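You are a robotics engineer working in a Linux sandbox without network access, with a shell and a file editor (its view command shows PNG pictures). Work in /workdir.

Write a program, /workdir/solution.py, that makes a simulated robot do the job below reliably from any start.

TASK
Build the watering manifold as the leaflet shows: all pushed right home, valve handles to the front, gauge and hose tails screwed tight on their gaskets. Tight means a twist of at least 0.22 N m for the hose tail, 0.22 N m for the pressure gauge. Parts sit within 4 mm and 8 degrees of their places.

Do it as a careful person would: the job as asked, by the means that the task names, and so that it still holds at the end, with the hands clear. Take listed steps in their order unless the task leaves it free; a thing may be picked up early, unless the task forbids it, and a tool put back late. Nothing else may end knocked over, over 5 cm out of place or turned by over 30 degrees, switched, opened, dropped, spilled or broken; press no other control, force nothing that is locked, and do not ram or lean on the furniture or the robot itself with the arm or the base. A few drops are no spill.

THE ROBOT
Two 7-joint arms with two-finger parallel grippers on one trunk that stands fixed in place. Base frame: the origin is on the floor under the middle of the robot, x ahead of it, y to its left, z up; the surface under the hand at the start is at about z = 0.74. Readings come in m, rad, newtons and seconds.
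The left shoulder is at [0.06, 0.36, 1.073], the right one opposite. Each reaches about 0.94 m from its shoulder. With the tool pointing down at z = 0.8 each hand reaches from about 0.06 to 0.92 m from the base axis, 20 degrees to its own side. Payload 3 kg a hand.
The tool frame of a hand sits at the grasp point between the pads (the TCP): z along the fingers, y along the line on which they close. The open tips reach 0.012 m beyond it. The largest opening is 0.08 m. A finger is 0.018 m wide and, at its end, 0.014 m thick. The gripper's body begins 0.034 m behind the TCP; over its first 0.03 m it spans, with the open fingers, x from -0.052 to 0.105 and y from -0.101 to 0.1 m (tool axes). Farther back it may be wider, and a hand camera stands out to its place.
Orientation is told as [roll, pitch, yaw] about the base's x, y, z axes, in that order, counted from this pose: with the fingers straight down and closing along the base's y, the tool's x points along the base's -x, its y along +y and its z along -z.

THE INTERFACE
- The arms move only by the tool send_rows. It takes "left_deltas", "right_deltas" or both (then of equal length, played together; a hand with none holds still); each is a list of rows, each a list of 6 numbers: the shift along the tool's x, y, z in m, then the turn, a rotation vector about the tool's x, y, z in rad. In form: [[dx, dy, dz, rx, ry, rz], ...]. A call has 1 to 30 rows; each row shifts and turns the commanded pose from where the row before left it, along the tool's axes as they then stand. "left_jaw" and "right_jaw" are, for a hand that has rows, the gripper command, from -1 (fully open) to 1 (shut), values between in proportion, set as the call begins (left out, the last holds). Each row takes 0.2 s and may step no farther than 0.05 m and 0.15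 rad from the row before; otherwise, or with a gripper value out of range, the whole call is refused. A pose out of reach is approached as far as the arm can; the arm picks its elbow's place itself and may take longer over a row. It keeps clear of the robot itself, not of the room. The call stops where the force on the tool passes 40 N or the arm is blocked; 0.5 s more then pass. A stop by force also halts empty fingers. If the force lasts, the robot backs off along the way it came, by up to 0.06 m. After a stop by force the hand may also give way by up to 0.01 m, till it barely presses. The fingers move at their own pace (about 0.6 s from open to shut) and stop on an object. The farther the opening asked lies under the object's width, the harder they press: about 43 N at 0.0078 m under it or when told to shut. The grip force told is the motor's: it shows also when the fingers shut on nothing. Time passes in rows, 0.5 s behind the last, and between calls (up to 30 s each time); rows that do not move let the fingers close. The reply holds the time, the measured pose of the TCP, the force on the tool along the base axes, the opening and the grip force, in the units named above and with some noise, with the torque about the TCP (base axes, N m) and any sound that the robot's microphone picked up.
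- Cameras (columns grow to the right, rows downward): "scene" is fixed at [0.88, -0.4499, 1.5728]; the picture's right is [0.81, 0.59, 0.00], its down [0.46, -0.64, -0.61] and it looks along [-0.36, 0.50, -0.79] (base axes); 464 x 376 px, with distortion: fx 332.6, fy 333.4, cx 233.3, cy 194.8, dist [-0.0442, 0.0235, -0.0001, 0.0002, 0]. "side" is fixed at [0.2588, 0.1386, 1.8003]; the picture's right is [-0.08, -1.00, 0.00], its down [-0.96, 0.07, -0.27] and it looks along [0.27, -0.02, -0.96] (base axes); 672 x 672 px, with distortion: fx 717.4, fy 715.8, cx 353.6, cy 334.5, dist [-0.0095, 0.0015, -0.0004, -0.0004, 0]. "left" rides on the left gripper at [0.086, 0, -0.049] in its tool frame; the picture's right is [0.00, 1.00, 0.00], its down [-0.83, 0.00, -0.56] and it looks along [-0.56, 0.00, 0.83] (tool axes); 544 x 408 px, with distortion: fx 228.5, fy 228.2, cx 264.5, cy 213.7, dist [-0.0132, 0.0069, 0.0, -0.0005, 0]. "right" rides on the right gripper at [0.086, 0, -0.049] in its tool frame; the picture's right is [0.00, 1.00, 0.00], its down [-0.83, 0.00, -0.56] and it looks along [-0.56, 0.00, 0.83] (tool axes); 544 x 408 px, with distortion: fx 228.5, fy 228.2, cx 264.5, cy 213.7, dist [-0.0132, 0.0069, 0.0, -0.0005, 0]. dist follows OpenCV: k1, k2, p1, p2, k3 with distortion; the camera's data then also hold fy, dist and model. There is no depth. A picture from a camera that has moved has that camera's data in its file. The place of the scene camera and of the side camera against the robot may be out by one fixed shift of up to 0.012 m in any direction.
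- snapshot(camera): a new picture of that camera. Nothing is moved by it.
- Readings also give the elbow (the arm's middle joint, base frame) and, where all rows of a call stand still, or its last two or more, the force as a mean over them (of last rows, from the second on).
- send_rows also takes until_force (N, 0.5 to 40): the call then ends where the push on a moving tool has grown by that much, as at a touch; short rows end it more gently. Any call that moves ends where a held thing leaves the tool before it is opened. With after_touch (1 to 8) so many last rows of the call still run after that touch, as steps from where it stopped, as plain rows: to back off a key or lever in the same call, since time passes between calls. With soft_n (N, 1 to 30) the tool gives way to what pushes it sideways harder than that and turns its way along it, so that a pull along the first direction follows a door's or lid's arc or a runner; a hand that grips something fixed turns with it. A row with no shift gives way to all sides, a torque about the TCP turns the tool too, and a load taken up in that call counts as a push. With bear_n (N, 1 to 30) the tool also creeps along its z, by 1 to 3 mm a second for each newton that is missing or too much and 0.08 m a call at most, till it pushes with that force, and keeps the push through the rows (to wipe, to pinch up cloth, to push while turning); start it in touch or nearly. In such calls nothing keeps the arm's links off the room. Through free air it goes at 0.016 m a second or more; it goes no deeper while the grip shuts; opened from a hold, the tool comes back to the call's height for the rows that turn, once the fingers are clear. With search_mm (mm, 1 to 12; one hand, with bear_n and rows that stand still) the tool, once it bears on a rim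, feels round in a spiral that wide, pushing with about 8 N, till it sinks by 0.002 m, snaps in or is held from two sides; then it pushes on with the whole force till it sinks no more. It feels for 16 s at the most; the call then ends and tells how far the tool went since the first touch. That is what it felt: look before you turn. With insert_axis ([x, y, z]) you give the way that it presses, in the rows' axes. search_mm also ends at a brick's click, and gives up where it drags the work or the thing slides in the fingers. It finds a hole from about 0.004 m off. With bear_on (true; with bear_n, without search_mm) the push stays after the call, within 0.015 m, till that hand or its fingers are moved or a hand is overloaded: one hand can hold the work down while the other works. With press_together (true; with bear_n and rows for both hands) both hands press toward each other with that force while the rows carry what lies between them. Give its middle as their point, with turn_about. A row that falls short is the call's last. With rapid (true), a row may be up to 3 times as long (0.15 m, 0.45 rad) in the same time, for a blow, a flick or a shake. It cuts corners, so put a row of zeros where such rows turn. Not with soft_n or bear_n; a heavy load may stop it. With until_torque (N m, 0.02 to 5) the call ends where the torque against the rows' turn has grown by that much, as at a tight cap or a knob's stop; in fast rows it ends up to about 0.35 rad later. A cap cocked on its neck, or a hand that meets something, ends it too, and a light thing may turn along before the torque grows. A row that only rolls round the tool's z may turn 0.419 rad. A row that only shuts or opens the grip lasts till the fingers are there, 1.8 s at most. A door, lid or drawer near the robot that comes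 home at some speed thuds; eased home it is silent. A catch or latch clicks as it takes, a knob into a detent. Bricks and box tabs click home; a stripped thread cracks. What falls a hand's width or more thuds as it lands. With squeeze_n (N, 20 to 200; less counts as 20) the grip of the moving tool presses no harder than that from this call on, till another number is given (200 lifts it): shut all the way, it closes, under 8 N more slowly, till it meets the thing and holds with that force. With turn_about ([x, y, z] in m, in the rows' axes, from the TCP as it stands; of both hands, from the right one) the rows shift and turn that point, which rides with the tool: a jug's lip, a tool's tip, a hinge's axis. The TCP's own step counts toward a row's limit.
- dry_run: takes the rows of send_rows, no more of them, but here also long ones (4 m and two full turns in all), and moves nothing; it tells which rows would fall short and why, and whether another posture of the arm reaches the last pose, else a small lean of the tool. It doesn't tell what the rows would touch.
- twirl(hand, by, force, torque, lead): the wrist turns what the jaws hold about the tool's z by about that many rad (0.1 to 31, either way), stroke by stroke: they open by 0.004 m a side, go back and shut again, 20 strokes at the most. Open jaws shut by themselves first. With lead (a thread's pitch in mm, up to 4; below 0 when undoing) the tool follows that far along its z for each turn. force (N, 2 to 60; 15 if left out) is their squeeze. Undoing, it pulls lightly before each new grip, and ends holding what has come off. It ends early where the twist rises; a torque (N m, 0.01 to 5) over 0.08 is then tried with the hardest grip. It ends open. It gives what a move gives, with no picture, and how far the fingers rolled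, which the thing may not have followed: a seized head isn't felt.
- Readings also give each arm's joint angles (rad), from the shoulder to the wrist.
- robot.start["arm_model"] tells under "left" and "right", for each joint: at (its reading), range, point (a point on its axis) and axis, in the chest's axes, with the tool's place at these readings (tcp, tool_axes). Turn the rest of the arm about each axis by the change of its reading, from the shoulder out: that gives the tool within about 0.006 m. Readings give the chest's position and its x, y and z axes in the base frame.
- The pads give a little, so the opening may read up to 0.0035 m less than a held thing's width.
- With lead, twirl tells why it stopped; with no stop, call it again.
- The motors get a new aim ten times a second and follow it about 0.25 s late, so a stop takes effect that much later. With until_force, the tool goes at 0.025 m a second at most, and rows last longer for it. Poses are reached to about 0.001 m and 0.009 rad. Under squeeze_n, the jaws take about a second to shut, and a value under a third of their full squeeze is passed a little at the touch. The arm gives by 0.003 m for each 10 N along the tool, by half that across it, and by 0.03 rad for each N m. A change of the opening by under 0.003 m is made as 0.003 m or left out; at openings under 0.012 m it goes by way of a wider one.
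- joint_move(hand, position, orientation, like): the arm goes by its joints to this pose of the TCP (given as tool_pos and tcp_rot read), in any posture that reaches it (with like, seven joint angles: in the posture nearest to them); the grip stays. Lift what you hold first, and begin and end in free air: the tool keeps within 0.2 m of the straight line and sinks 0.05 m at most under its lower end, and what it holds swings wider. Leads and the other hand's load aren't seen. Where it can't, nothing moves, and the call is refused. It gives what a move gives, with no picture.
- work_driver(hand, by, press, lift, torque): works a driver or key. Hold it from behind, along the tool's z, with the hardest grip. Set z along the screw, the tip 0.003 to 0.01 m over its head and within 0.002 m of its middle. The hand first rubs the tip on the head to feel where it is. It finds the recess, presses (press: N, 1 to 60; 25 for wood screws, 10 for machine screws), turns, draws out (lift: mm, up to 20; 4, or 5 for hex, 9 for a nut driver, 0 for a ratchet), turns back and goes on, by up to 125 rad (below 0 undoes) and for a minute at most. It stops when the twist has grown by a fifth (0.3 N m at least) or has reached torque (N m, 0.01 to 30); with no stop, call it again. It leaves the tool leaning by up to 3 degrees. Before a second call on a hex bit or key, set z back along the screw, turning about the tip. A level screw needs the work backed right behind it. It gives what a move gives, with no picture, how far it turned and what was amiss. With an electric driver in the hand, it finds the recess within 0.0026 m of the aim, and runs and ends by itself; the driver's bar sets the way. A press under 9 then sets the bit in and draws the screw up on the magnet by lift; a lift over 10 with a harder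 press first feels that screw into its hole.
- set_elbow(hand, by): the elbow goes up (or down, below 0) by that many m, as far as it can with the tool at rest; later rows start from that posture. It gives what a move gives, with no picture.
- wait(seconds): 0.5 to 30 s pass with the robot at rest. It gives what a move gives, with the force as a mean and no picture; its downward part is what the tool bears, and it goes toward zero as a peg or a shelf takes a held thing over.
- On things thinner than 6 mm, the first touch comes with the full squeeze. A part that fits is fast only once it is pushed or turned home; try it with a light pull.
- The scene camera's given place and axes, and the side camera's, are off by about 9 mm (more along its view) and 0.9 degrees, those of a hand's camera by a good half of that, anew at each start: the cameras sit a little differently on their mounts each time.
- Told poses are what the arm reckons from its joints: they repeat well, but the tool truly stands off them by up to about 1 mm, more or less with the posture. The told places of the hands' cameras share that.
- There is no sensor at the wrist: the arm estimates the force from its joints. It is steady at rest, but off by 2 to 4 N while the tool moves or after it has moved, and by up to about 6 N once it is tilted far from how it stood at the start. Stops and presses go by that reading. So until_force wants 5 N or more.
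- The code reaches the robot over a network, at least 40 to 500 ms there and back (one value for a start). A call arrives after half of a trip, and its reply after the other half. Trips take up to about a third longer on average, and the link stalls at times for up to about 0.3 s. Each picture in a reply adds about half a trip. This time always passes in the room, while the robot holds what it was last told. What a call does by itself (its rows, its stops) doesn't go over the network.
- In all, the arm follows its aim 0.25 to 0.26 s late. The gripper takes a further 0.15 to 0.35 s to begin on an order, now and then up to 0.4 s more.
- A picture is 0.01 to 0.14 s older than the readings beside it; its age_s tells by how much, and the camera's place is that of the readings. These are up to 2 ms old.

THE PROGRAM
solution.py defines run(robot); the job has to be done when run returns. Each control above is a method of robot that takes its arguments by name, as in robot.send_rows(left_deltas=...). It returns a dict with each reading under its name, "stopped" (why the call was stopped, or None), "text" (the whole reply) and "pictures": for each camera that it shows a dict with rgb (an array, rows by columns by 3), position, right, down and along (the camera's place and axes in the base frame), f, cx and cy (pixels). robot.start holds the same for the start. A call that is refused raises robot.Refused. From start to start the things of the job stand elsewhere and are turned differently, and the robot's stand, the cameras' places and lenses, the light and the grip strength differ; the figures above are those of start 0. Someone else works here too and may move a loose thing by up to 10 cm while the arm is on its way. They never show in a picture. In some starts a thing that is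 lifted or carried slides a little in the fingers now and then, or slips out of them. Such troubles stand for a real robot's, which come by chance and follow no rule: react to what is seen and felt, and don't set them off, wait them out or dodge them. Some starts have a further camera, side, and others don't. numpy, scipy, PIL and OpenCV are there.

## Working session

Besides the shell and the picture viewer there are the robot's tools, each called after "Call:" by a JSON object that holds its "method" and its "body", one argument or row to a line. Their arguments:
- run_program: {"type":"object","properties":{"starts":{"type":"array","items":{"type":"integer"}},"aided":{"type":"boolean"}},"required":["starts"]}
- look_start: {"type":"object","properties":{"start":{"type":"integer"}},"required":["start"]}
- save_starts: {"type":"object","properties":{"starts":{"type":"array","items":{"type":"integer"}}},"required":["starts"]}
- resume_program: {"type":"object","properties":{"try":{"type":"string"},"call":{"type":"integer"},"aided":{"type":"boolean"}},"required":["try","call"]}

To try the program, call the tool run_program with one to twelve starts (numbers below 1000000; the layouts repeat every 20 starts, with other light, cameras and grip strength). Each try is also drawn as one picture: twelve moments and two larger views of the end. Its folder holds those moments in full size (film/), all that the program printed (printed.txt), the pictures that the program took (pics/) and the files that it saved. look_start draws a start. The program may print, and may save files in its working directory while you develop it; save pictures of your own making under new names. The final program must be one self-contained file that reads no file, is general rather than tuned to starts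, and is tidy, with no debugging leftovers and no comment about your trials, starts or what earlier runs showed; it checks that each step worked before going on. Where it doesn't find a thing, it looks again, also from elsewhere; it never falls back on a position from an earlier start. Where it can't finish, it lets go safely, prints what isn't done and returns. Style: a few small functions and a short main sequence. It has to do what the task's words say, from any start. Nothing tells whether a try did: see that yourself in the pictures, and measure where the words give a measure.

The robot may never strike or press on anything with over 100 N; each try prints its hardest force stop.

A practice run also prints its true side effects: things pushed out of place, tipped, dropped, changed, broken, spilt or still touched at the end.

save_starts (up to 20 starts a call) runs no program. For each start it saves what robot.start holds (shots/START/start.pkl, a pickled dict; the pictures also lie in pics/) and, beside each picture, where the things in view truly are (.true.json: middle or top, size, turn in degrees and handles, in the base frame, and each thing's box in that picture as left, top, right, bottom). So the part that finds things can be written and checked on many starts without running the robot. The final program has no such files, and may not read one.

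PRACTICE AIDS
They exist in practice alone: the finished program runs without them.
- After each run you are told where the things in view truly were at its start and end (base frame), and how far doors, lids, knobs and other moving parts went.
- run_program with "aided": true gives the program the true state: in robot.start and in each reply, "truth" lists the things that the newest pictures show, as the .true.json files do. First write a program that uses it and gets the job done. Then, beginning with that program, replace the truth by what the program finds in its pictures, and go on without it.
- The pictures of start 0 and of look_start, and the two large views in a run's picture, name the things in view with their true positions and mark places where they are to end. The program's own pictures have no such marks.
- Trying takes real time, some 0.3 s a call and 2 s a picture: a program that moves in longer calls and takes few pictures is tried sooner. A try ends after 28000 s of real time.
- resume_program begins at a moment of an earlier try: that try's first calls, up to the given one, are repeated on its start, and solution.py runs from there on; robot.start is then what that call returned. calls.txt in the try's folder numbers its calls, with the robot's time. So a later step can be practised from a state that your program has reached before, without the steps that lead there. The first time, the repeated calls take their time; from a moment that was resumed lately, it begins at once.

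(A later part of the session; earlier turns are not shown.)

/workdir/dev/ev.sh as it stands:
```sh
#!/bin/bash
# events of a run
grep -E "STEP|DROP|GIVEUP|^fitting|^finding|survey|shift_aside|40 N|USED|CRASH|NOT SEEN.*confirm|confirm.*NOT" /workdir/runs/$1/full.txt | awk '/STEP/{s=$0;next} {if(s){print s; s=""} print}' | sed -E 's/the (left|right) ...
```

```bash
cd /workdir; for d in 069_start38 069_start23; do echo == $d; dev/ev.sh $d 200 | head -24; done; cat > dev/rings.sh <<'P'
#!/bin/bash
for d in "$@"; do echo -n "== $d"; awk '/STEP 9 /{f=1} /STEP 13/{f=0} f' $d/full.txt | grep -E "lay_gasket gasket|misplacement|send_rows|ring slide|fitting" | sed -E 's/^ *[0-9]+ #[0-9]+ +//; s/lay_gasket gasket (left|right).*yaws [-0-9]+ ([-0-9]+).*/\n\1 y\2/; s/v[0-9]+ misplacement [a-z]+ ?[a-z]* met ([0-9.]+) (\[[^]]*\]).*/mis \2/; s/send_rows [a-z]+ \[ *[-0-9.]+ +[-0-9.]+ +([0-9.]+) *\].*/z\1/; s/v[0-9]+ ring slide ([-0-9inf]+).*/s\1/' | tr '\n' ' ' | sed -E 's/ (left|right) y/\n  \1 y/g; s/ +/ /g' | cut -c1-200; echo; done
P
chmod +x dev/rings.sh; dev/rings.sh runs/069*
```

```text
== 069_start38
 92 #43 survey 17 [] v10
1494 #661 STEP 15 hose tail
1507 #664 shift_aside hose tail right tilt 112>25 cost 1.9 tilts 54 31  [ 329. -174.6 762.5] -> [336. 106.4 748.1]
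1744 #722 STEP 16 gauge
1756 #725 shift_aside gauge right tilt 0>0 cost 0.3 tilts 0 0  [ 512.6 -344.7 740. ] -> [331.9 112. 741. ]
fitting the gauge: the part has slipped out of the left hand
1917 #800 survey 17 ['gauge [679.7 276.7 756.5] t180 '] v88
1927 #802 shift_aside gauge left tilt 180>104 cost 3.2 tilts 15 61  [679.8 276.8 784. ] -> [452.1 286.7 775.7]
1973 #817 shift_aside gauge right tilt 104>17 cost 2.0 tilts 15 71  [452.1 286.7 775.7] -> [389. 144. 745.9]
== 069_start23
 80 #43 survey 17 [] v10
 80 #43 STEP 0 stop end
 80 #43 shift_aside gauge right tilt 0>0 cost 0.4 tilts 0 0  [ 654.5 -208.6 740. ] -> [ 468. -255.9 741. ]
 340 #178 STEP 6 blue valve
fitting the blue valve: the part has slipped out of the left hand
 403 #220 survey 17 ['blue valve [516.3 396.5 756.4] t89 true [0.519, 0.4, 0.758] y-154 t90'] v50
 403 #220 shift_aside blue valve left tilt 89>0 cost 3.4 tilts 55 34  [545.3 369.4 761.1] -> [410.8 311.7 741. ]
 670 #364 STEP 10 gasket
fitting the gasket: the gasket is no longer held as it was taken
 796 #441 survey 17 ['gasket [ 604.4 -244.9 742. ] t0 '] v81
== runs/069_start23
 left y-45 s-1 s-1 mis [-0.1 0.4 0. ] z919. z919. 
 right y14 s-1 sinf fitting the gasket: the gasket is no longer held as it was taken z771.2 mis [ 0.6 -0.1 0. ] z1039.8 
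 right y29 z752.2 s0 s-1 mis [-0.4 -0.3 0. ] z918.6 z918.4 
 right y14 s-1 s0 mis [-0.1 -0. 0. ] z918.7 z918.9 
 left y-45 s0 s1 mis [ 0.1 -0.1 0. ] z892.9 z892.7 

== runs/069_start37
 left y-44 s-1 s-1 mis [-0.1 0.5 0. ] z930.8 z918.7 z918.4 z918.5 
 left y-44 z765.3 z766.3 s-1 s-1 mis [-0.2 0.3 0. ] z918.4 z918.6 
 left y-44 s-1 s-1 mis [-0.4 0.3 0. ] z918.6 z918.7 
 right y30 s-1 s-1 mis [ 0.1 0.9 -0. ] z892.8 z892.6 

== runs/069_start38
 right y44 s0 s-1 mis [-0.1 -0.1 0. ] z918.6 z918.5 
 left y-45 s-1 s-1 mis [-0.7 0.3 0. ] z918.7 z918.7 
 right y14 s-1 s0 mis [ 0.7 0.4 -0. ] z918.6 z918.4 
 right y29 s-1 s0 mis [ 1.4 0.2 -0. ] z892.7 z892.6 

== runs/069_start39
 left y-44 s0 s4 mis [-0.1 -0.2 0. ] z925. z930.3 z926.5 z919. z918.8 
 right y45 s-1 s0 mis [-0.8 -0.3 0. ] z918.9 z918.8 
 left y-44 s-2 s-1 mis [0.1 0.1 0. ] z918.8 z919. 
 right y30 s-1 s0 mis [-0.7 -0.1 0. ] z893. z892.9 
```

```bash
cd /workdir; awk '/STEP 13/{f=1} /STEP 15/{f=0} f' runs/069_start37/full.txt | cut -c1-250 | head -44; echo; awk '/STEP 15/{f=1} f' runs/069_start39/full.txt | cut -c1-250 | head -14
```

```text
 778 #509 STEP 13 hose tail
 783 #511 screw_on hose tail right  tilt 0>0 cost 0.5 tilts 0 0 yaws 75 45 [326.4 -52.3 740. ] -> [567.4 192.7 906.5]
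 788 #514   v82 take hose tail met 0.88 [325.6 -52.  740. ] d [-0.8  0.3  0. ] [0. 0. 0.] true [0.325, -0.053, 0.761] y-112 t0
 795 #519     held w 0.0347 f 23.8
 796 #521     send_rows right [ 440.6 -444.5  986.7] F [0.1, 0.1, 0.1] w 0.0 stopped in row 15 (right hand): the held thing left the tool {'heard': 'thud'}
fitting the hose tail: the part has slipped out of the right hand
 800 #522     send_rows left [ 328.7  559.4 1079.7] F [0.3, 1.9, 0.4] w 0.0608  {'heard': 'thud'}
 816 #532   v84 look_at_stem hose tail NOT SEEN met 0.36 like 0.00 d [0. 0. 0.] [0. 0. 0.] true [0.358, 0.023, 0.754] y-126 t112
 847 #553 survey 16 [] v86
 861 #555 screw_on hose tail right  tilt 0>0 cost 1.3 tilts 0 0 yaws 75 45 [ 332.  -146.8  740. ] -> [567.4 192.7 906.5]
 866 #558   v96 take hose tail met 0.85 [ 330.9 -146.5  740. ] d [-1.1  0.3  0. ] [0. 0. 0.] true [0.331, -0.147, 0.761] y-76 t0
 874 #563     held w 0.0344 f 23.9
 908 #579   v98 held hose tail [-0.1 -0.1  0.   0.1] 0.22 [ 0.1  0.1  2.4 -1.9] 0.64 USED true-nominal(tool) [ 1.1 -1.1  2. ] t0 F23.8
 908 #579   v98 misplacement red valve met 0.57 [ 0.8  1.2 -0. ] true [0.557, 0.193, 0.879] y-89 t0
 913 #585     send_rows right [568.9 193.7 935.5] F [-0.9, 0.8, 1.4] w 0.0344 UNTIL 
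 915 #586     twirl right [568.1 193.9 933.8] F [0.9, -0.5, 2.0] w 0.0524  {'fingers rolled': 9.495, 'strokes': 5}
 956 #587     twirl right [568.9 194.1 932.6] F [1.0, 0.1, 0.7] w 0.053  {'fingers rolled': 9.495, 'strokes': 5}
 998 #588     twirl right [568.7 193.4 930.8] F [0.1, 0.4, 1.5] w 0.0524 the twist at the wrist rose to the torque asked for {'fingers rolled': 6.109, 'strokes': 5}
1039 #591   v99 confirm hose tail SEEN met 0.80 like 0.79 d [-0.  -1.2 -0. ] [-0.9 -0.  -0. ] true [0.568, 0.192, 0.928] y-104 t0
1053 #599 STEP 14 hose tail
1065 #602 shift_aside hose tail left  tilt 112>25 cost 1.9 tilts 54 31 yaws -125 -80 [370.9  39.7 762.5] -> [ 393.  -169.8  748.1]
1073 #605   v100 take hose tail met 0.68 [369.5  39.2 762.5] d [-1.4 -0.5  0. ] [-0.   0.   0.3] true [0.358, 0.023, 0.754] y-126 t112
1080 #610     held w 0.0344 f 24.0
1086 #613     send_rows left [ 394.7 -175.  1080.1] F [0.3, -0.2, 1.0] w 0.0 stopped in row 6 (left hand): the held thing left the tool {'heard': 'thud'}
fitting the hose tail: the part has slipped out of the left hand
1102 #624   v102 look_at_stem hose tail NOT SEEN met 0.36 like 0.00 d [0. 0. 0.] [0. 0. 0.] true [0.568, 0.192, 0.928] y-104 t0
1134 #645 survey 16 [] v104
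1153 #647 shift_aside hose tail left  tilt 112>25 cost 1.8 tilts 55 31 yaws -94 -64 [ 399.4 -119.   762.5] -> [ 435.4 -246.8  748.1]
1163 #650   v114 take hose tail met 0.69 [ 398.6 -119.8  762.5] d [-0.8 -0.8  0. ] [ 0.   0.  -0.1] true [0.397, -0.139, 0.755] y-63 t113
1170 #655     held w 0.0353 f 23.8
1177 #659     joint_move left [ 437.1 -251.3 1080.5] F [-0.1, 0.6, 1.3] w 0.0353  
1184 #662     let go gap 0.5 put_down
1187 #664 screw_on hose tail right  tilt 0>0 cost 0.6 tilts 0 0 yaws 10 45 [ 435.4 -246.8  740. ] -> [567.7  97.7 906.5]
1199 #669   v116 take hose tail met 0.20 [ 435.4 -246.8  740. ] d [0. 0. 0.] [0. 0. 0.] true [0.434, -0.237, 0.761] y85 t0
fitting the hose tail: the hose tail is not seen where it should be
1219 #680   v117 look_at_stem hose tail NOT SEEN met 0.36 like 0.00 d [0. 0. 0.] [0. 0. 0.] true [0.568, 0.192, 0.928] y-104 t0
1251 #701 survey 16 [] v119
1270 #703 screw_on hose tail right  tilt 0>0 cost 0.6 tilts 0 0 yaws 15 45 [ 435.2 -236.4  740. ] -> [567.7  97.7 906.5]
1275 #706   v129 take hose tail met 0.74 [ 434.8 -235.8  740. ] d [-0.4  0.6  0. ] [0. 0. 0.] true [0.434, -0.237, 0.761] y85 t0
1283 #711     held w 0.0350 f 24.1
1312 #724   v131 held hose tail [ 0.  -0.1 -0.2 -0.3] 0.57 [ 0.  -0.1 -0.2 -0.3] 0.57  true-nominal(tool) [ 1.  -0.7 -0.7] t0 F23.9
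1312 #724   v131 misplacement blue valve met 0.58 [ 0.8  0.7 -0. ] true [0.557, 0.097, 0.879] y-90 t0
1320 #733     send_rows right [569.3  98.6 932.7] F [0.3, -1.8, 2.1] w 0.035 UNTIL 
1322 #734     twirl right [568.1  97.6 930.1] F [0.6, 0.5, 0.3] w 0.0542  {'fingers rolled': 9.495, 'strokes': 5}

1333 #640 STEP 15 hose tail
1345 #643 shift_aside hose tail left  tilt 112>25 cost 1.9 tilts 54 31 yaws -74 -149 [277.   44.5 762.5] -> [304.7 -87.  748.1]
1354 #646   v106 take hose tail met 0.66 [277.8  44.3 762.5] d [ 0.7 -0.2  0. ] [ 0.  -0.   1.5] true [0.283, 0.025, 0.754] y-73 t112
1361 #651     held w 0.0345 f 25.3
1368 #655     joint_move left [ 300.8  -88.4 1080.5] F [-2.4, -0.9, 0.7] w 0.0345  
1376 #658     let go gap 0.6 put_down
1379 #660 screw_on hose tail right  tilt 0>0 cost 0.9 tilts 0 0 yaws 45 45 [304.7 -87.  740. ] -> [518.2 103.2 906.5]
1391 #665   v108 take hose tail met 0.35 [303.7 -85.8 740. ] d [-1.1  1.2  0. ] [0. 0. 0.] true [0.302, -0.088, 0.761] y31 t0
1398 #670     held w 0.0350 f 25.5
1428 #687     send_rows right [ 582.5 -240.3 1006.6] F [-0.1, -0.7, 0.3] w 0.0047 stopped in row 13 (right hand): the held thing left the tool {'heard': 'thud'}
1431 #688     send_rows right [ 582.2 -240.1 1006.5] F [-0.2, -1.5, 1.0] w 0.021  {'heard': 'thud, thud'}
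fitting the hose tail: the part has slipped out of the right hand
1466 #707   v110 look_at_stem hose tail NOT SEEN met 0.39 like 0.00 d [0. 0. 0.] [0. 0. 0.] true [0.518, 0.198, 0.928] y-115 t0
1499 #728 survey 16 [] v112
```

```bash
cd /workdir; wc -l src/*.py; cat src/a_head.py src/d_arm.py
```

```text
   70 src/a_head.py
  152 src/b_shapes.py
  150 src/c_view.py
  170 src/d_arm.py
  160 src/e_find.py
   90 src/f_bench.py
  221 src/g_plan.py
  174 src/h_look.py
  297 src/i_work.py
   56 src/j_main.py
 1540 total
"""Builds the watering manifold with two arms, guided by the two hand cameras."""
import itertools
from collections import Counter
from contextlib import contextmanager, suppress
from dataclasses import dataclass, replace

import cv2
import numpy as np
from scipy.ndimage import distance_transform_edt, map_coordinates
from scipy.optimize import least_squares
from scipy.spatial import cKDTree
from scipy.spatial.transform import Rotation

TABLE = 0.74
X, Y, UP = np.eye(3)
deg = np.radians


class Trouble(Exception):
    """A step did not work."""


def turn(vector):
    return Rotation.from_rotvec(vector).as_matrix()


def unit(vectors):
    return vectors / (np.linalg.norm(vectors, axis=-1, keepdims=True) + 1e-12)


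def wrap(angle):
    return (angle + np.pi) % (2 * np.pi) - np.pi


@dataclass(eq=False)
class Pose:
    pos: np.ndarray
    rot: np.ndarray

    def __matmul__(self, other):
        """Chains two poses, or carries points from this frame into its parent."""
        if isinstance(other, Pose):
            return Pose(self @ other.pos, self.rot @ other.rot)
        return np.asarray(other) @ self.rot.T + self.pos

    def inverse(self):
        return Pose(-self.pos @ self.rot, self.rot.T)

    def moved(self, shift):
        return Pose(self.pos + shift, self.rot)

    def raised(self, level):
        """The pose, lifted to that height if it is lower."""
        return self.moved(UP * max(level - self.pos[2], 0))

    @property
    def axis(self):
        return self.rot[:, 2]

    @property
    def tilt(self):
        return np.arccos(np.clip(self.rot[2, 2], -1, 1))

    @property
    def yaw(self):
        return np.arctan2(self.rot[1, 0], self.rot[0, 0])


def frame(x=0.0, y=0.0, z=0.0, yaw=0.0, pitch=0.0):
    return Pose(np.array([x, y, z]), turn(UP * yaw) @ turn(Y * pitch))
# ---------------------------------------------------------------- arms

DOWN = Pose(np.zeros(3), np.diag([-1.0, 1.0, -1.0]))
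OPEN = 0.08


def hand(position, yaw=0.0, pitch=0.0):
    """A pose of the tool. Its fingers close level; a positive pitch lifts its camera."""
    return frame(*position, yaw, pitch) @ DOWN


def rotation_between(first, second):
    return Rotation.from_matrix(second @ np.swapaxes(first, -1, -2)).as_rotvec()


def apart(first, second):
    return np.linalg.norm(first.pos - second.pos) + 0.3 * np.linalg.norm(rotation_between(first.rot, second.rot))


class Linkage:
    """The kinematics of one arm, for many postures at once."""

    def __init__(self, model, chest):
        self.at, self.range = np.array(model['at']), np.array(model['range']).T
        self.points, self.axes = chest @ model['point'], unit(np.array(model['axis']) @ chest.rot.T)
        self.tool = chest @ Pose(np.array(model['tcp']), Rotation.from_matrix(np.transpose(model['tool_axes'])).as_matrix())

    def forward(self, angles):
        """The tool's position and rotation, and a point and the direction of each joint's axis."""
        rot, shift, points, axes = np.tile(np.eye(3), (len(angles), 1, 1)), 0, [], []
        for point, axis, angle in zip(self.points, self.axes, (angles - self.at).T):
            points.append(rot @ point + shift)
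            axes.append(rot @ axis)
            rot = rot @ turn(np.outer(angle, axis))
            shift = points[-1] - rot @ point
        return rot @ self.tool.pos + shift, rot @ self.tool.rot, np.stack(points, 1), np.stack(axes, 1)

    def solve(self, poses):
        """Joint angles for each pose, elbow up, and their slack to the limits (below 0: out of reach)."""
        goal, facing = np.array([p.pos for p in poses]), np.array([p.rot for p in poses])
        wrist, middle = goal - 0.2 * facing[..., 2] - self.points[0], self.range.mean(0)
        angles, freedom = np.tile([0.0, 0.3, 0.0, 2.0, 0.0, 0.85, 0.0], (len(poses), 1)), np.arange(7) != 2
        angles[:, 0] = self.axes[0, 2] * np.arctan2(wrist[:, 1], wrist[:, 0])
        _, rot, _, axes = self.forward(angles)
        angles[:, 6] = (rotation_between(rot, facing) * axes[:, 6]).sum(1)
        for _ in range(20):
            position, rot, points, axes = self.forward(angles)
            error = np.c_[goal - position, 0.3 * rotation_between(rot, facing)]
            rates = np.concatenate([np.cross(axes, position[:, None] - points), 0.3 * axes], -1) * freedom[:, None]
            push = np.linalg.solve(np.swapaxes(rates, 1, 2) @ rates + 1e-4 * np.eye(6), error[..., None])
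            step = (rates @ push)[..., 0]
            angles = wrap(angles + step / np.maximum(np.abs(step).max(1, keepdims=True) / 0.3, 1) - middle) + middle
        slack = np.minimum(angles - self.range[0], self.range[1] - angles)
        slack[:, 3] = np.minimum(slack[:, 3], angles[:, 3] - 0.5)
        return angles, np.where(np.linalg.norm(error, axis=1) < 0.001, slack.min(1), -1)


class Arm:
    """One arm with its gripper and camera. The arms share one dict of the newest readings."""

    def __init__(self, robot, name, readings):
        self.robot, self.name, self.readings = robot, name, readings
        self.side, self.camera = (1 if name == 'left' else -1), Camera()
        chest = Pose(np.array(readings['chest position']), np.transpose(readings['chest axes']))
        self.linkage = Linkage(readings['arm_model'][name], chest)
        self.aim, self.load = self.pose, None  # the commanded pose, and the plan for the thing that is carried
        self.busy = False  # it holds a stem for the other arm

    def read(self, what):
        return np.array(self.readings[f'{self.name}_{what}'])

    @property
    def pose(self):
        return Pose(self.read('tool_pos'), Rotation.from_euler('xyz', self.read('tcp_rot')).as_matrix()) @ DOWN

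    def ask(self, control, **arguments):
        try:
            return getattr(self.robot, control)(**arguments)
        except self.robot.Refused as refusal:
            raise Trouble(f'{control} was refused: {refusal}') from refusal

    def call(self, control, **arguments):
        """Uses a control that leaves the tool at a pose of its own; returns why it stopped, if it did."""
        self.readings.update(self.ask(control, **arguments))
        self.aim = self.pose
        return self.readings['stopped'] or ''

    def rows(self, poses):
        steps = [a.inverse() @ b for a, b in zip([self.aim] + poses, poses)]
        return [np.r_[step.pos, Rotation.from_matrix(step.rot).as_rotvec()].tolist() for step in steps]

    def follow(self, poses, opening=None, **options):
        """Plays one row for each pose, and goes on if a held thing has only slid. Tells whether the tool got there."""
        if opening is not None:
            options[f'{self.name}_jaw'] = float(np.clip(1 - 2 * opening / OPEN, -1, 1))
        slides = 0
        while poses:
            part, poses = poses[:30], poses[30:]
            stopped = self.call('send_rows', **{f'{self.name}_deltas': self.rows(part)}, **options)
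            if self.load and self.read('width') < 0.008:
                self.load = None
                raise Trouble(f'the part has slipped out of the {self.name} hand')
            if 'left the tool' in stopped and slides < 5:
                poses, slides = part[np.argmin([apart(self.aim, pose) for pose in part]):] + poses, slides + 1
                continue
            shift, twist = self.aim.pos - part[-1].pos, rotation_between(part[-1].rot, self.aim.rot)
            if stopped or np.linalg.norm(shift) > 0.004 or np.linalg.norm(twist) > 0.04:
                return False
            self.aim = Pose(part[-1].pos + shift / 2, turn(twist / 2) @ part[-1].rot)
        return True

    def try_move(self, goal, pace=0.04, **options):
        """Goes straight to goal, by at most pace a row."""
        shift, twist = goal.pos - self.aim.pos, rotation_between(self.aim.rot, goal.rot)
        count = int(max(np.linalg.norm(shift) / pace, np.linalg.norm(twist) / 0.13)) + 1
        return self.follow([Pose(self.aim.pos + shift * part, turn(twist * part) @ self.aim.rot)
                            for part in np.arange(1, count + 1) / count], **options)

    def move(self, goal, pace=0.04, **options):
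        """Goes straight to goal. After a push the arm may end a little off, and then goes the rest of the way."""
        for _ in range(2):
            if self.try_move(goal, pace, **options):
                return
            if self.readings['stopped']:
                break
        raise Trouble(f'the {self.name} hand did not get there: {self.readings["stopped"] or "it fell short"}')

    def settle(self, goal, within=0.0004):
        """Corrects the position till it is as close as asked."""
        self.move(goal, 0.01)
        for _ in range(8):
            if np.linalg.norm(self.pose.pos - goal.pos) > within:
                self.move(goal)

    def jaws(self, opening, **options):
        self.follow([self.aim], opening, **options)
        return float(self.read('width'))

    def route(self, goal):
        """A path to goal that the joints can follow, and the posture, elbow up, in which it ends."""
        (posture,), _ = self.linkage.solve([goal])
        positions, rots, _, _ = self.linkage.forward(np.linspace(self.read('joint angles'), posture, 200))
        positions[:, 2] = np.linspace(self.aim.pos[2], goal.pos[2], 200)
        turns = np.linalg.norm(rotation_between(rots[:-1], rots[1:]), axis=1)
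        rows = np.cumsum(np.maximum(np.linalg.norm(np.diff(positions, axis=0), axis=1) / 0.035, turns / 0.11))
        inner = [Pose(positions[k], rots[k]) for k in np.searchsorted(rows, np.arange(1, rows[-1]))]
        return [self.aim, *inner, goal], posture

    def swing(self, path, posture, opening=None):
        """Follows a route through free air; where the arm gets tangled, it ends the way by its joints."""
        if self.follow(path[1:], opening) and np.abs(self.read('joint angles') - posture).max() < 0.9:
            return
        if self.readings['stopped']:
            raise Trouble(f'the {self.name} hand was stopped on its way: {self.readings["stopped"]}')
        goal = path[-1]
        self.try_move(self.aim.raised(1.08))
        with suppress(Trouble):
            self.call('joint_move', hand=self.name, position=goal.raised(1.08).pos.tolist(), like=posture.tolist(),
                      orientation=Rotation.from_matrix(goal.rot @ DOWN.rot).as_euler('xyz').tolist())
        if self.aim.pos[2] > goal.pos[2] and np.linalg.norm((self.aim.pos - goal.pos)[:2]) > 0.01:
            self.move(goal.raised(self.aim.pos[2]))
        self.move(goal)

    def reaches(self, path):
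        """Asks the robot whether the tool can go straight from pose to pose."""
        return 'short' not in self.ask('dry_run', **{f'{self.name}_deltas': self.rows(path)})['text']

    def look(self):
        picture = self.ask('snapshot', camera=self.name)['pictures'][self.name]
        return View(picture, self.camera, self.pose, float(self.read('width')))
```

```bash
cd /workdir; cat src/g_plan.py src/h_look.py
```

```text
# ---------------------------------------------------------------- planning

@dataclass
class Kind:
    """How a part is handled."""
    height: float  # where it is gripped, over its foot
    width: float  # its width there
    depth: float  # how far it goes onto its stem
    slide: float  # how far it may slide in the fingers and still be held


KINDS = {'end': Kind(0.022, 0.032, 0.022, 0.02), 'riser': Kind(0.058, 0.026, 0.0275, 0.02),
         'valve': Kind(0.05, 0.04, 0.024, 0.02), 'fallen valve': Kind(0.078, 0.026, 0, 0),
         'gasket': Kind(0.005, 0.034, 0.014, 0), 'fallen gasket': Kind(0.0135, 0.034, 0.014, 0),
         'adaptor': Kind(0.028, 0.036, 0.024, 0.02), 'tail': Kind(0.018, 0.034, 0.0105, 0.01),
         'gauge': Kind(0.046, 0.05, 0.0105, 0.01)}
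PITCHES = deg([0, -15, 15, -27, 27, 42, 55])
SPINS = [frame(yaw=yaw) for yaw in deg(np.arange(0, 360, 15))]
PLAY = 0.016  # by this much the jaws are wider than a part when they come and go
TOUCH = 0.0022  # a smaller gap counts as touching
SHIFT_COST, TWIST_COST = 5, 2


def kind(thing):
    """A fallen valve has its handle in the way and is taken by its spigot; a gasket off its peg, by the very tips."""
    name, pose = thing.name.split()[-1], thing.pose
    fallen = {'valve': pose.tilt > 1, 'gasket': pose.tilt > 0.05 or pose.pos[2] < TABLE + 0.017}.get(name)
    return KINDS['fallen ' + name if fallen else name]


@dataclass
class Plan:
    """An arm takes a thing by a grip (the tool in the thing's frame) and brings it to a goal, against a way."""
    cost: float
    arm: Arm
    thing: Thing
    grip: Pose
    opening: float
    goal: Pose
    way: np.ndarray
    seeming: np.ndarray = None  # how far off the thing seemed in the hand's camera just after it was gripped

    def seat(self, out=0.0):
        """The pose of the tool when the thing is that far from its goal."""
        return (self.goal @ self.grip).moved(self.way * out)

    def gap(self):
        """How far the held thing still is from its goal."""
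        return (self.arm.pose.pos - self.seat().pos) @ self.way

    def holds(self):
        """Whether the fingers stand as far apart as the thing is wide at its grip."""
        width = self.arm.read('width')
        return width > 0.012 if self.opening == OPEN else -0.005 < width - kind(self.thing).width < 0.004

    def poses(self):
        return way_in(self.thing.pose @ self.grip, UP) + way_in(self.seat(), self.way)


def way_in(pose, way):
    """The poses on the way to a pose, the last first: from above, and then against that way."""
    return [pose.moved(way * out + UP * up) for out, up in ((0, 0), (0.02, 0), (0.045, 0), (0.045, 0.04), (0.045, 0.08))]


def lowest(pose, boxes):
    return (pose @ corners(boxes))[:, 2].min() - TABLE


def clearance(poses, boxes, *clouds):
    """For each pose of the tool and each cloud of points: how far the tool's boxes stay from it, up to 2 cm."""
    points, owners = np.vstack(clouds), np.repeat(np.arange(len(clouds)), [len(cloud) for cloud in clouds])
    low, high = boxes[:, 0].min(0) - 0.02, boxes[:, 1].max(0) + 0.02
    gaps = np.full((len(poses), len(clouds)), 0.02)
    for pose, row in zip(poses, gaps):
        local = pose.inverse() @ points
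        near = np.flatnonzero((local[:, 0] > low[0]) & (local[:, 0] < high[0]))
        near = near[((local[near] > low) & (local[near] < high)).all(1)]
        beyond = np.maximum(boxes[:, None, 0] - local[near], local[near] - boxes[:, None, 1])
        np.minimum.at(row, owners[near], beyond.max(-1).min(0))
    return gaps


def crowding(gaps):
    """The cost of such gaps: the first is that to what is fixed, the others are to parts that could be shifted."""
    if gaps[0] < TOUCH:
        return np.inf
    return SHIFT_COST * np.sum(gaps < TOUCH) + 3 * max(1 - gaps[gaps >= TOUCH].min() / 0.012, 0) ** 2


def costs(arm, poses, way, boxes, clouds):
    """How awkward each pose is for the arm, when it comes in against that way; infinite where it can't."""
    keys = np.round([np.r_[pose.pos * 10, pose.rot.ravel()] for pose in poses], 2) + 0.0
    _, first, back = np.unique(keys, axis=0, return_index=True, return_inverse=True)
    poses, cost = [poses[k] for k in first], np.full(len(first), np.inf)
    angles, slack = arm.linkage.solve(poses)
    slack = np.minimum(slack, arm.linkage.solve([pose.moved(way * 0.04 + UP * 0.06) for pose in poses])[1])
    elbow_room = cKDTree(np.vstack(clouds)).query(arm.linkage.forward(angles)[2][:, 5])[0]
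    clouds = [cloud[np.linalg.norm(cloud - poses[0].pos, axis=1) < 0.36] for cloud in clouds]
    for k in np.flatnonzero((slack > 0.04) & (elbow_room > 0.075)):
        if lowest(poses[k], boxes) > 0.001:
            lean = np.pi - poses[k].tilt
            cost[k] = (crowding(clearance(way_in(poses[k], way), boxes, *clouds).min(0)) + lean * (0.6 + 0.4 * lean)
                       + 0.1 * abs(angles[k, 6]) + 2 * max(1 - slack[k] / 0.4, 0) ** 2)
    return cost[back.ravel()]


def grips(thing, pitches, anyhow):
    """The ways to take a thing, across its axis or else anyhow: poses of the tool in the thing's frame."""
    back = kind(thing).height * (thing.name == 'gasket')  # a gasket stays ahead of the pads' middle at any pitch
    points, axis = [thing.pose @ (UP * (kind(thing).height - back))], thing.pose.axis
    if anyhow:
        points, yaws = [thing.middle + axis * shift for shift in (0, -0.008, 0.008)], deg(np.arange(0, 360, 15))
    elif 'valve' in thing.name and axis[2] > 0.9:
        yaws = thing.pose.yaw + deg([-30, -15, 0, 15, 30, 150, 165, 180, 195, 210])
    elif abs(axis[2]) < 0.99:
        yaws = np.arctan2(axis[1], axis[0]) + deg([0, 180])
    else:
        yaws = thing.pose.yaw + deg(np.arange(0, 360, 30 if thing.name == 'gasket' else 15))
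    levels = [0.002 - lowest(hand([0, 0, 0], 0, pitch), hand_boxes(OPEN)) for pitch in pitches]
    return [thing.pose.inverse() @ (hand(point, yaw, pitch) @ frame(z=-back)).raised(level)
            for point in points for yaw in yaws for pitch, level in zip(pitches, levels)]


def best_plan(bench, arms, things, goals, way, pitches=PITCHES, limit=np.inf, anyhow=False):
    """The least awkward way to bring one of the things to one of the goals, or None if it costs more than limit."""
    best = None
    for choice in (pitches[:1], pitches[1:]):
        for arm, thing in itertools.product(arms, things) if len(choice) else ():
            options, opening = grips(thing, choice, anyhow), OPEN if anyhow else kind(thing).width + PLAY
            boxes, others = hand_boxes(opening), [part for part in bench.loose() if part is not thing]
            skins = [part.skin for part in others]
            taking = costs(arm, [thing.pose @ grip for grip in options], UP, boxes, [bench.points(others), *skins])
            usable = [k for k in np.argsort(taking)[:10 if anyhow else None] if taking[k] < limit]
            if usable:
                placing = costs(arm, [goal @ options[k] for k in usable for goal in goals], way, boxes,
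                                [bench.points(bench.loose()), *skins])
                total = taking[usable, None] + placing.reshape(len(usable), -1)
                k, goal = np.unravel_index(total.argmin(), total.shape)
                if total.min() < limit:
                    limit = total.min()
                    best = Plan(limit, arm, thing, options[usable[k]], opening, goals[goal], way)
        if limit < 1.3:
            break
    return best


def blockers(bench, poses, opening, but=None):
    """The loose parts that the hand would touch at those poses."""
    return [part for part in bench.loose()
            if part is not but and clearance(poses, hand_boxes(opening), part.skin).min() < TOUCH]


def free_spots(bench, thing, busy):
    """A few spots with room around them, off the busy poses of a hand, by preference in reach of both arms."""
    spots = bench.spots[:, :2]
    room = cKDTree(np.vstack([bench.points()] + [pose @ corners(hand_boxes(OPEN)) for pose in busy])[:, :2]).query(spots)[0]
    reach = np.array([np.linalg.norm(spots - arm.linkage.points[0, :2], axis=1) for arm in bench.arms])
    merit = np.minimum(room, 0.1) - 0.4 * np.maximum(reach.max(0) - 0.74, 0) - 0.4 * np.maximum(0.36 - reach.min(0), 0)
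    merit = np.where(room > 0.05, merit - 0.02 * np.linalg.norm(spots - thing.middle[:2], axis=1), -np.inf)
    for _ in range(4):
        best = spots[merit.argmax()]
        if np.isfinite(merit.max()):
            yield np.r_[best, 0]
        merit[np.linalg.norm(spots - best, axis=1) < 0.1] = -np.inf


def plan_aside(bench, thing, busy, anyhow):
    """A plan for putting a thing on a free spot, or None. Held across its axis, it is turned as upright as can be."""
    centred = thing.pose.moved(-thing.middle)
    hinge = unit(np.cross(centred.axis + X * 1e-6, UP))
    swings = [0] if anyhow else [centred.tilt] + [swing for swing in deg([87, 76, 0]) if swing < centred.tilt - 0.01]
    for swing, spot in itertools.product(swings, list(free_spots(bench, thing, busy))):
        turned = grounded(thing.shape, Pose(spot * 0, turn(hinge * swing)) @ centred)
        goals = [(spin @ turned).moved(spot + UP * 0.001) for spin in SPINS]
        plan = best_plan(bench, bench.arms, [thing], goals, UP, limit=SHIFT_COST, anyhow=anyhow)
        if plan:
            return plan
    return None


def holding_width(stem):
    return 0.036 if 'valve' in stem.name else 0.046


def swept(nut):
    """Points on the space through which a hand passes while it twirls the nut."""
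    tool = nut.pose @ hand(UP * kind(nut).height)
    return np.array([tool @ (np.hypot(*np.abs(box[:, :2]).max(0)) * part * spin.rot[0] + UP * box[1, 2])
                     for box in hand_boxes(kind(nut).width + 0.008) for part in (0.6, 0.8, 1) for spin in SPINS])


def hold_path(bench, arm, stem, nut):
    """The way on which an arm, camera down, comes to hold a valve by its handle or the adaptor by its foot.

    It stays under the other hand, which twirls the nut. Returns the cost and the poses; these are None if there is no way.
    """
    front, boxes = bench.fixtures[0].pose.yaw, hand_boxes(holding_width(stem))
    seats = [nut.pose @ spin @ hand(UP * kind(nut).height) for spin in SPINS]
    if np.isinf(costs(bench.other(arm), seats, UP, hand_boxes(OPEN), [bench.points(bench.loose() + [stem])])).all():
        return np.inf, None
    if 'valve' in stem.name:
        point, yaws = frame(*stem.pose.pos, front) @ (-0.0355, 0, 0.0175), {0: 0, 4: 1, -4: 1}
    else:
        point, yaws = stem.pose @ (0, 0, 0.006), {yaw: yaw / 200 for yaw in (15, 25, 35, 45, 60, 75, 90)}
    clouds = [np.vstack([bench.points(bench.loose()), nut.skin])] + [part.skin for part in bench.loose()]
    twirling, options = swept(nut), []
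    for yaw, pitch in itertools.product(yaws, (-62, -66, -70, -74, -77)):
        hold = hand(point, front + deg(yaw), deg(pitch))
        path = [(hold @ frame(z=-0.008 - out)).moved(UP * up)
                for out, up in ((0.035, 0.06), (0.035, 0.03), (0.035, 0), (0.015, 0), (0, 0))]
        gaps = clearance(path, boxes, *clouds).min(0)
        gaps[0] = min(gaps[0], clearance(path[-1:], boxes, twirling).min())
        cost, slack = crowding(gaps) + yaws[yaw], arm.linkage.solve(path)[1].min()
        if slack > 0.04:
            options.append((cost + max(1 - slack / 0.2, 0), path, True))
        stage = hand(path[0].pos + [-0.03, 0.15 * arm.side, 0.05], front, deg(-30))  # from here the elbow swings aside
        options.append((cost + TWIST_COST, [stage] + path, False))
    for cost, path, sure in sorted(options, key=lambda option: option[0]):
        if np.isfinite(cost) and (sure or arm.reaches(path)):
            return cost, path
    return np.inf, None
# ---------------------------------------------------------------- getting about and looking

# Where the left hand looks from (x, y, yaw, pitch); the right one mirrors it.
OUTLOOKS = ((0.4, 0.42, 0, 0.35), (0.62, 0.4, 0, 0.55), (0.7, 0.26, -1.3, 0.55), (0.62, 0.1, 0, 0.55), (0.4, 0.14, 0, 0.35))
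CAMERA_AT, CAMERA_ALONG = np.array([0.086, 0, -0.049]), np.array([-0.56, 0, 0.83])
NEAR, FAR = (4, 3, 2, 1.5), (16, 12, 8, 5, 3, 2, 1.5)  # how far, in pixels, edges are sought in each round of a fit


def cross(bench, arm, goal, opening=None):
    """Takes the hand up, across and down to goal, nowhere higher than it takes to stay clear of everything."""
    path, posture = arm.route(goal)
    held = arm.load.grip.inverse() @ arm.load.thing.shape.skin if arm.load else np.array([-Y, Y]) * 0.04
    boxes = np.vstack([hand_boxes(OPEN), [[held.min(0) - 0.012, held.max(0) + 0.012]]])
    points = bench.points(without=[arm.load.thing] if arm.load else [])

    def clear(pose):
        return lowest(pose, boxes) > 0.08 and clearance([pose], boxes, points).min() > 0.015

    needed = [next((level for level in np.arange(0.84, 1.08, 0.01) if clear(pose.raised(level))), 1.08) for pose in path]
    rows = np.arange(len(path))
    path = [pose.raised(np.max(needed - 0.025 * np.maximum(abs(rows - row) - 1, 0))) for row, pose in enumerate(path)]
    if path[0].pos[2] > arm.aim.pos[2]:
        arm.move(path[0])
    arm.swing(path, posture, opening)
    if path[-1].pos[2] > goal.pos[2]:
        arm.move(goal)


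def park(bench, arm):
    goal = hand([0.33, 0.56 * arm.side, 1.08])
    if np.linalg.norm(arm.aim.pos - goal.pos) > 0.02:
        cross(bench, arm, goal)


def travel(bench, arm, goal, opening=None):
    if not bench.other(arm).busy:
        park(bench, bench.other(arm))
    cross(bench, arm, goal, opening)


def look_from(bench, arm, choices):
    """For each list of poses, a view from the first one that is in easy reach and clear."""
    views = []
    for poses in choices:
        good = (arm.linkage.solve(poses)[1] > 0.15) & (clearance(poses, hand_boxes(OPEN), bench.points())[:, 0] > 0.015)
        if good.any():
            travel(bench, arm, poses[good.argmax()], OPEN)
            views.append(arm.look())
    return views


def aimed(point, yaw, pitch, distance):
    """The pose of the tool in which its camera looks at a point."""
    tool = hand([0, 0, 0], yaw, pitch)
    return tool.moved(point - tool @ (CAMERA_AT + distance * CAMERA_ALONG))


def learn_camera(bench, arm):
    """Looks at the manifold and the strip from several sides to learn how the camera sits. Returns the views."""
    middle, views = bench.fixtures[1].pose.pos + [0.04, 0, 0.02], []
    for further in (0, 0.03, 0.06):
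        views += look_from(bench, arm, [
            [aimed(middle + Y * aside * arm.side, yaw * less * arm.side, pitch, 0.21 + further)
             for aside in (0, 0.05, 0.1, 0.15) for less in (1, 0.8)]
            for yaw, pitch in ((1, 0), (0, 0), (0, 0.6), (-1.3, 0.15), (-2.6, 0.3))])
        if calibrate(arm, views, bench.fixtures) > 0.55:
            return views
        arm.camera.mount = np.zeros(6)
        bench.find_fixtures(Evidence(views))
    raise Trouble(f'the {arm.name} camera does not show the manifold as it should be')


def survey(bench):
    """Looks over the whole table, each time from somewhat other places, and takes stock."""
    views, shift = [], 0.45 * np.sin(2.4 * bench.surveys)
    bench.surveys += 1
    for arm in bench.arms:
        own = look_from(bench, arm, [[hand([x, y * arm.side, 1.04], (yaw + more) * arm.side, pitch) for more in (shift, 0)]
                                     for x, y, yaw, pitch in OUTLOOKS])
        arm.camera.learn_green(own)
        views += own
    evidence = Evidence(views)
    if bench.calibrated:
        bench.find_fixtures(evidence, known=bench.fixtures[:1])
        refine(bench.fixtures[1], views, FAR)
    else:
        bench.find_fixtures(evidence)
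        bench.map_table(evidence)
        for arm in reversed(bench.arms):
            views += learn_camera(bench, arm)
        evidence, bench.calibrated = Evidence(views), True
    bench.find_parts(evidence, views)
    bench.map_table(evidence)


def check_unmoved(bench, view):
    """Makes sure that the view shows no bare table where a loose part is thought to be."""
    for part in bench.loose():
        points = part.pose @ part.shape.inside
        points = points[view.shows(points) & (np.linalg.norm(points - view.pose.pos, axis=1) < 0.3)]
        if len(points) > 40 and view.sample(view.paints(), view.project(points))[:, HUES['table']].mean() > 0.5:
            raise Trouble(f'the {part.name} is not where it was')


def locate(thing, view):
    """Lays a loose part on its edges in the view, seeking further off if they are not where they were expected."""
    expected = thing.pose
    for reaches in (NEAR, FAR):
        if refine(thing, [view], reaches) > 0.35:
            return
        thing.pose = expected
    raise Trouble(f'the {thing.name} is not seen where it should be')


def sighting(name, home, views):
    """Such a part as the views show it on its stem, however far on and however turned; None if it is not there."""
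    yaws = deg(np.arange(0, 360, 20)) if 'valve' in name else [0]
    seated = Thing(name, home, mounted=True)
    outs = np.arange(0, kind(seated).depth + 0.002, 0.004)
    guesses = [replace(seated, pose=home @ frame(z=out, yaw=yaw)) for out in outs for yaw in yaws]
    guesses = sorted(guesses, key=lambda guess: -likeness(guess, views))[:4] + [seated]
    spread = np.r_[0.001 + 0.002 * np.abs(home.axis), 0.03, 0.03, 0.15]
    ratings = [(refine(guess, views, NEAR, spread), likeness(guess, views)) for guess in guesses]
    best = np.argmax(np.sum(ratings, axis=1))
    return guesses[best] if np.prod(ratings[best]) > 0.1 else None


def look_at_stem(bench, name, home, stem):
    """Looks from two sides whether such a part has stayed on its stem. Returns it, or None."""
    arm = bench.arms[int(home.pos[1] < 0)]
    bench.parts.append(Thing(name, home, mounted=True))
    views = look_from(bench, arm, [[aimed(home.pos + UP * 0.02, yaw * less, 0.15, distance)
                                    for distance in (0.2, 0.23, 0.27) for less in (1, 0.6)] for yaw in (-0.7, 0.7)])
    return sighting(name, home, views)


def misplacement(stem, home, view):
    """How far sideways from home the mouth of the stem is: a good half of what the one view shows."""
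    seen, mouth = replace(stem), home @ (UP * 0.01)
    lean = 0.03 * stem.fitted
    if refine(seen, [view], NEAR, (0.0015, 0.0015, 0.0005, lean, lean, 5 * lean)) < 0.35:
        return np.zeros(3)
    shift = seen.pose @ (stem.pose.inverse() @ mouth) - mouth
    return 0.6 * (shift - home.axis * (shift @ home.axis))


def slid(grip, values):
    """The grip after the thing has shifted along the tool's axes and tipped between the pads."""
    return grip @ frame(*values[:3], pitch=values[3]).inverse()


def in_hand(view, plan, values, spread):
    """Fits the held thing to a view. Returns how it has slid, and the share of its contours that was met."""
    return fit_edges([view], [plan.thing.shape], lambda values: [view.tool @ slid(plan.grip, values).inverse()],
                     values, np.array(spread))


def check_grip(view, plan):
    """Corrects the grip if the view shows that the thing has slid since it was taken."""
    then, now = [unit(-UP @ tool.rot * [1, 0, 1]) for tool in (plan.thing.pose @ plan.grip, view.tool)]
    downs = [now] if now @ then > 0.9 else [then, unit(then + now), now]
    _, kept = in_hand(view, plan, plan.seeming, (0.0003, 0.0003, 0.0003, 0.005))
    fits = [in_hand(view, plan, plan.seeming + np.r_[down * slide, pitch], (0.0003, 0.0003, 0.001, 0.03))
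            for down in downs for slide in np.arange(0, kind(plan.thing).slide, 0.003) for pitch in np.arange(-3, 4) * 0.08]
    values, met = max(fits, key=lambda fit: fit[1])
    if met > kept + 0.15 and (kept < 0.2 or plan.thing.name != 'stop end'):  # the cap shows little more than a circle
        plan.grip = slid(plan.grip, values - plan.seeming)


def gasket_slide(view, plan):
    """How far the view shows the held gasket below its place between the pads."""
    rings = {slide: Thing('gasket', view.tool @ frame(z=slide) @ plan.grip.inverse()) for slide in np.arange(-2, 16) / 1000}
    slide = max(rings, key=lambda slide: likeness(rings[slide], [view]))
    return slide if likeness(rings[slide], [view]) > 0.45 else np.inf
```

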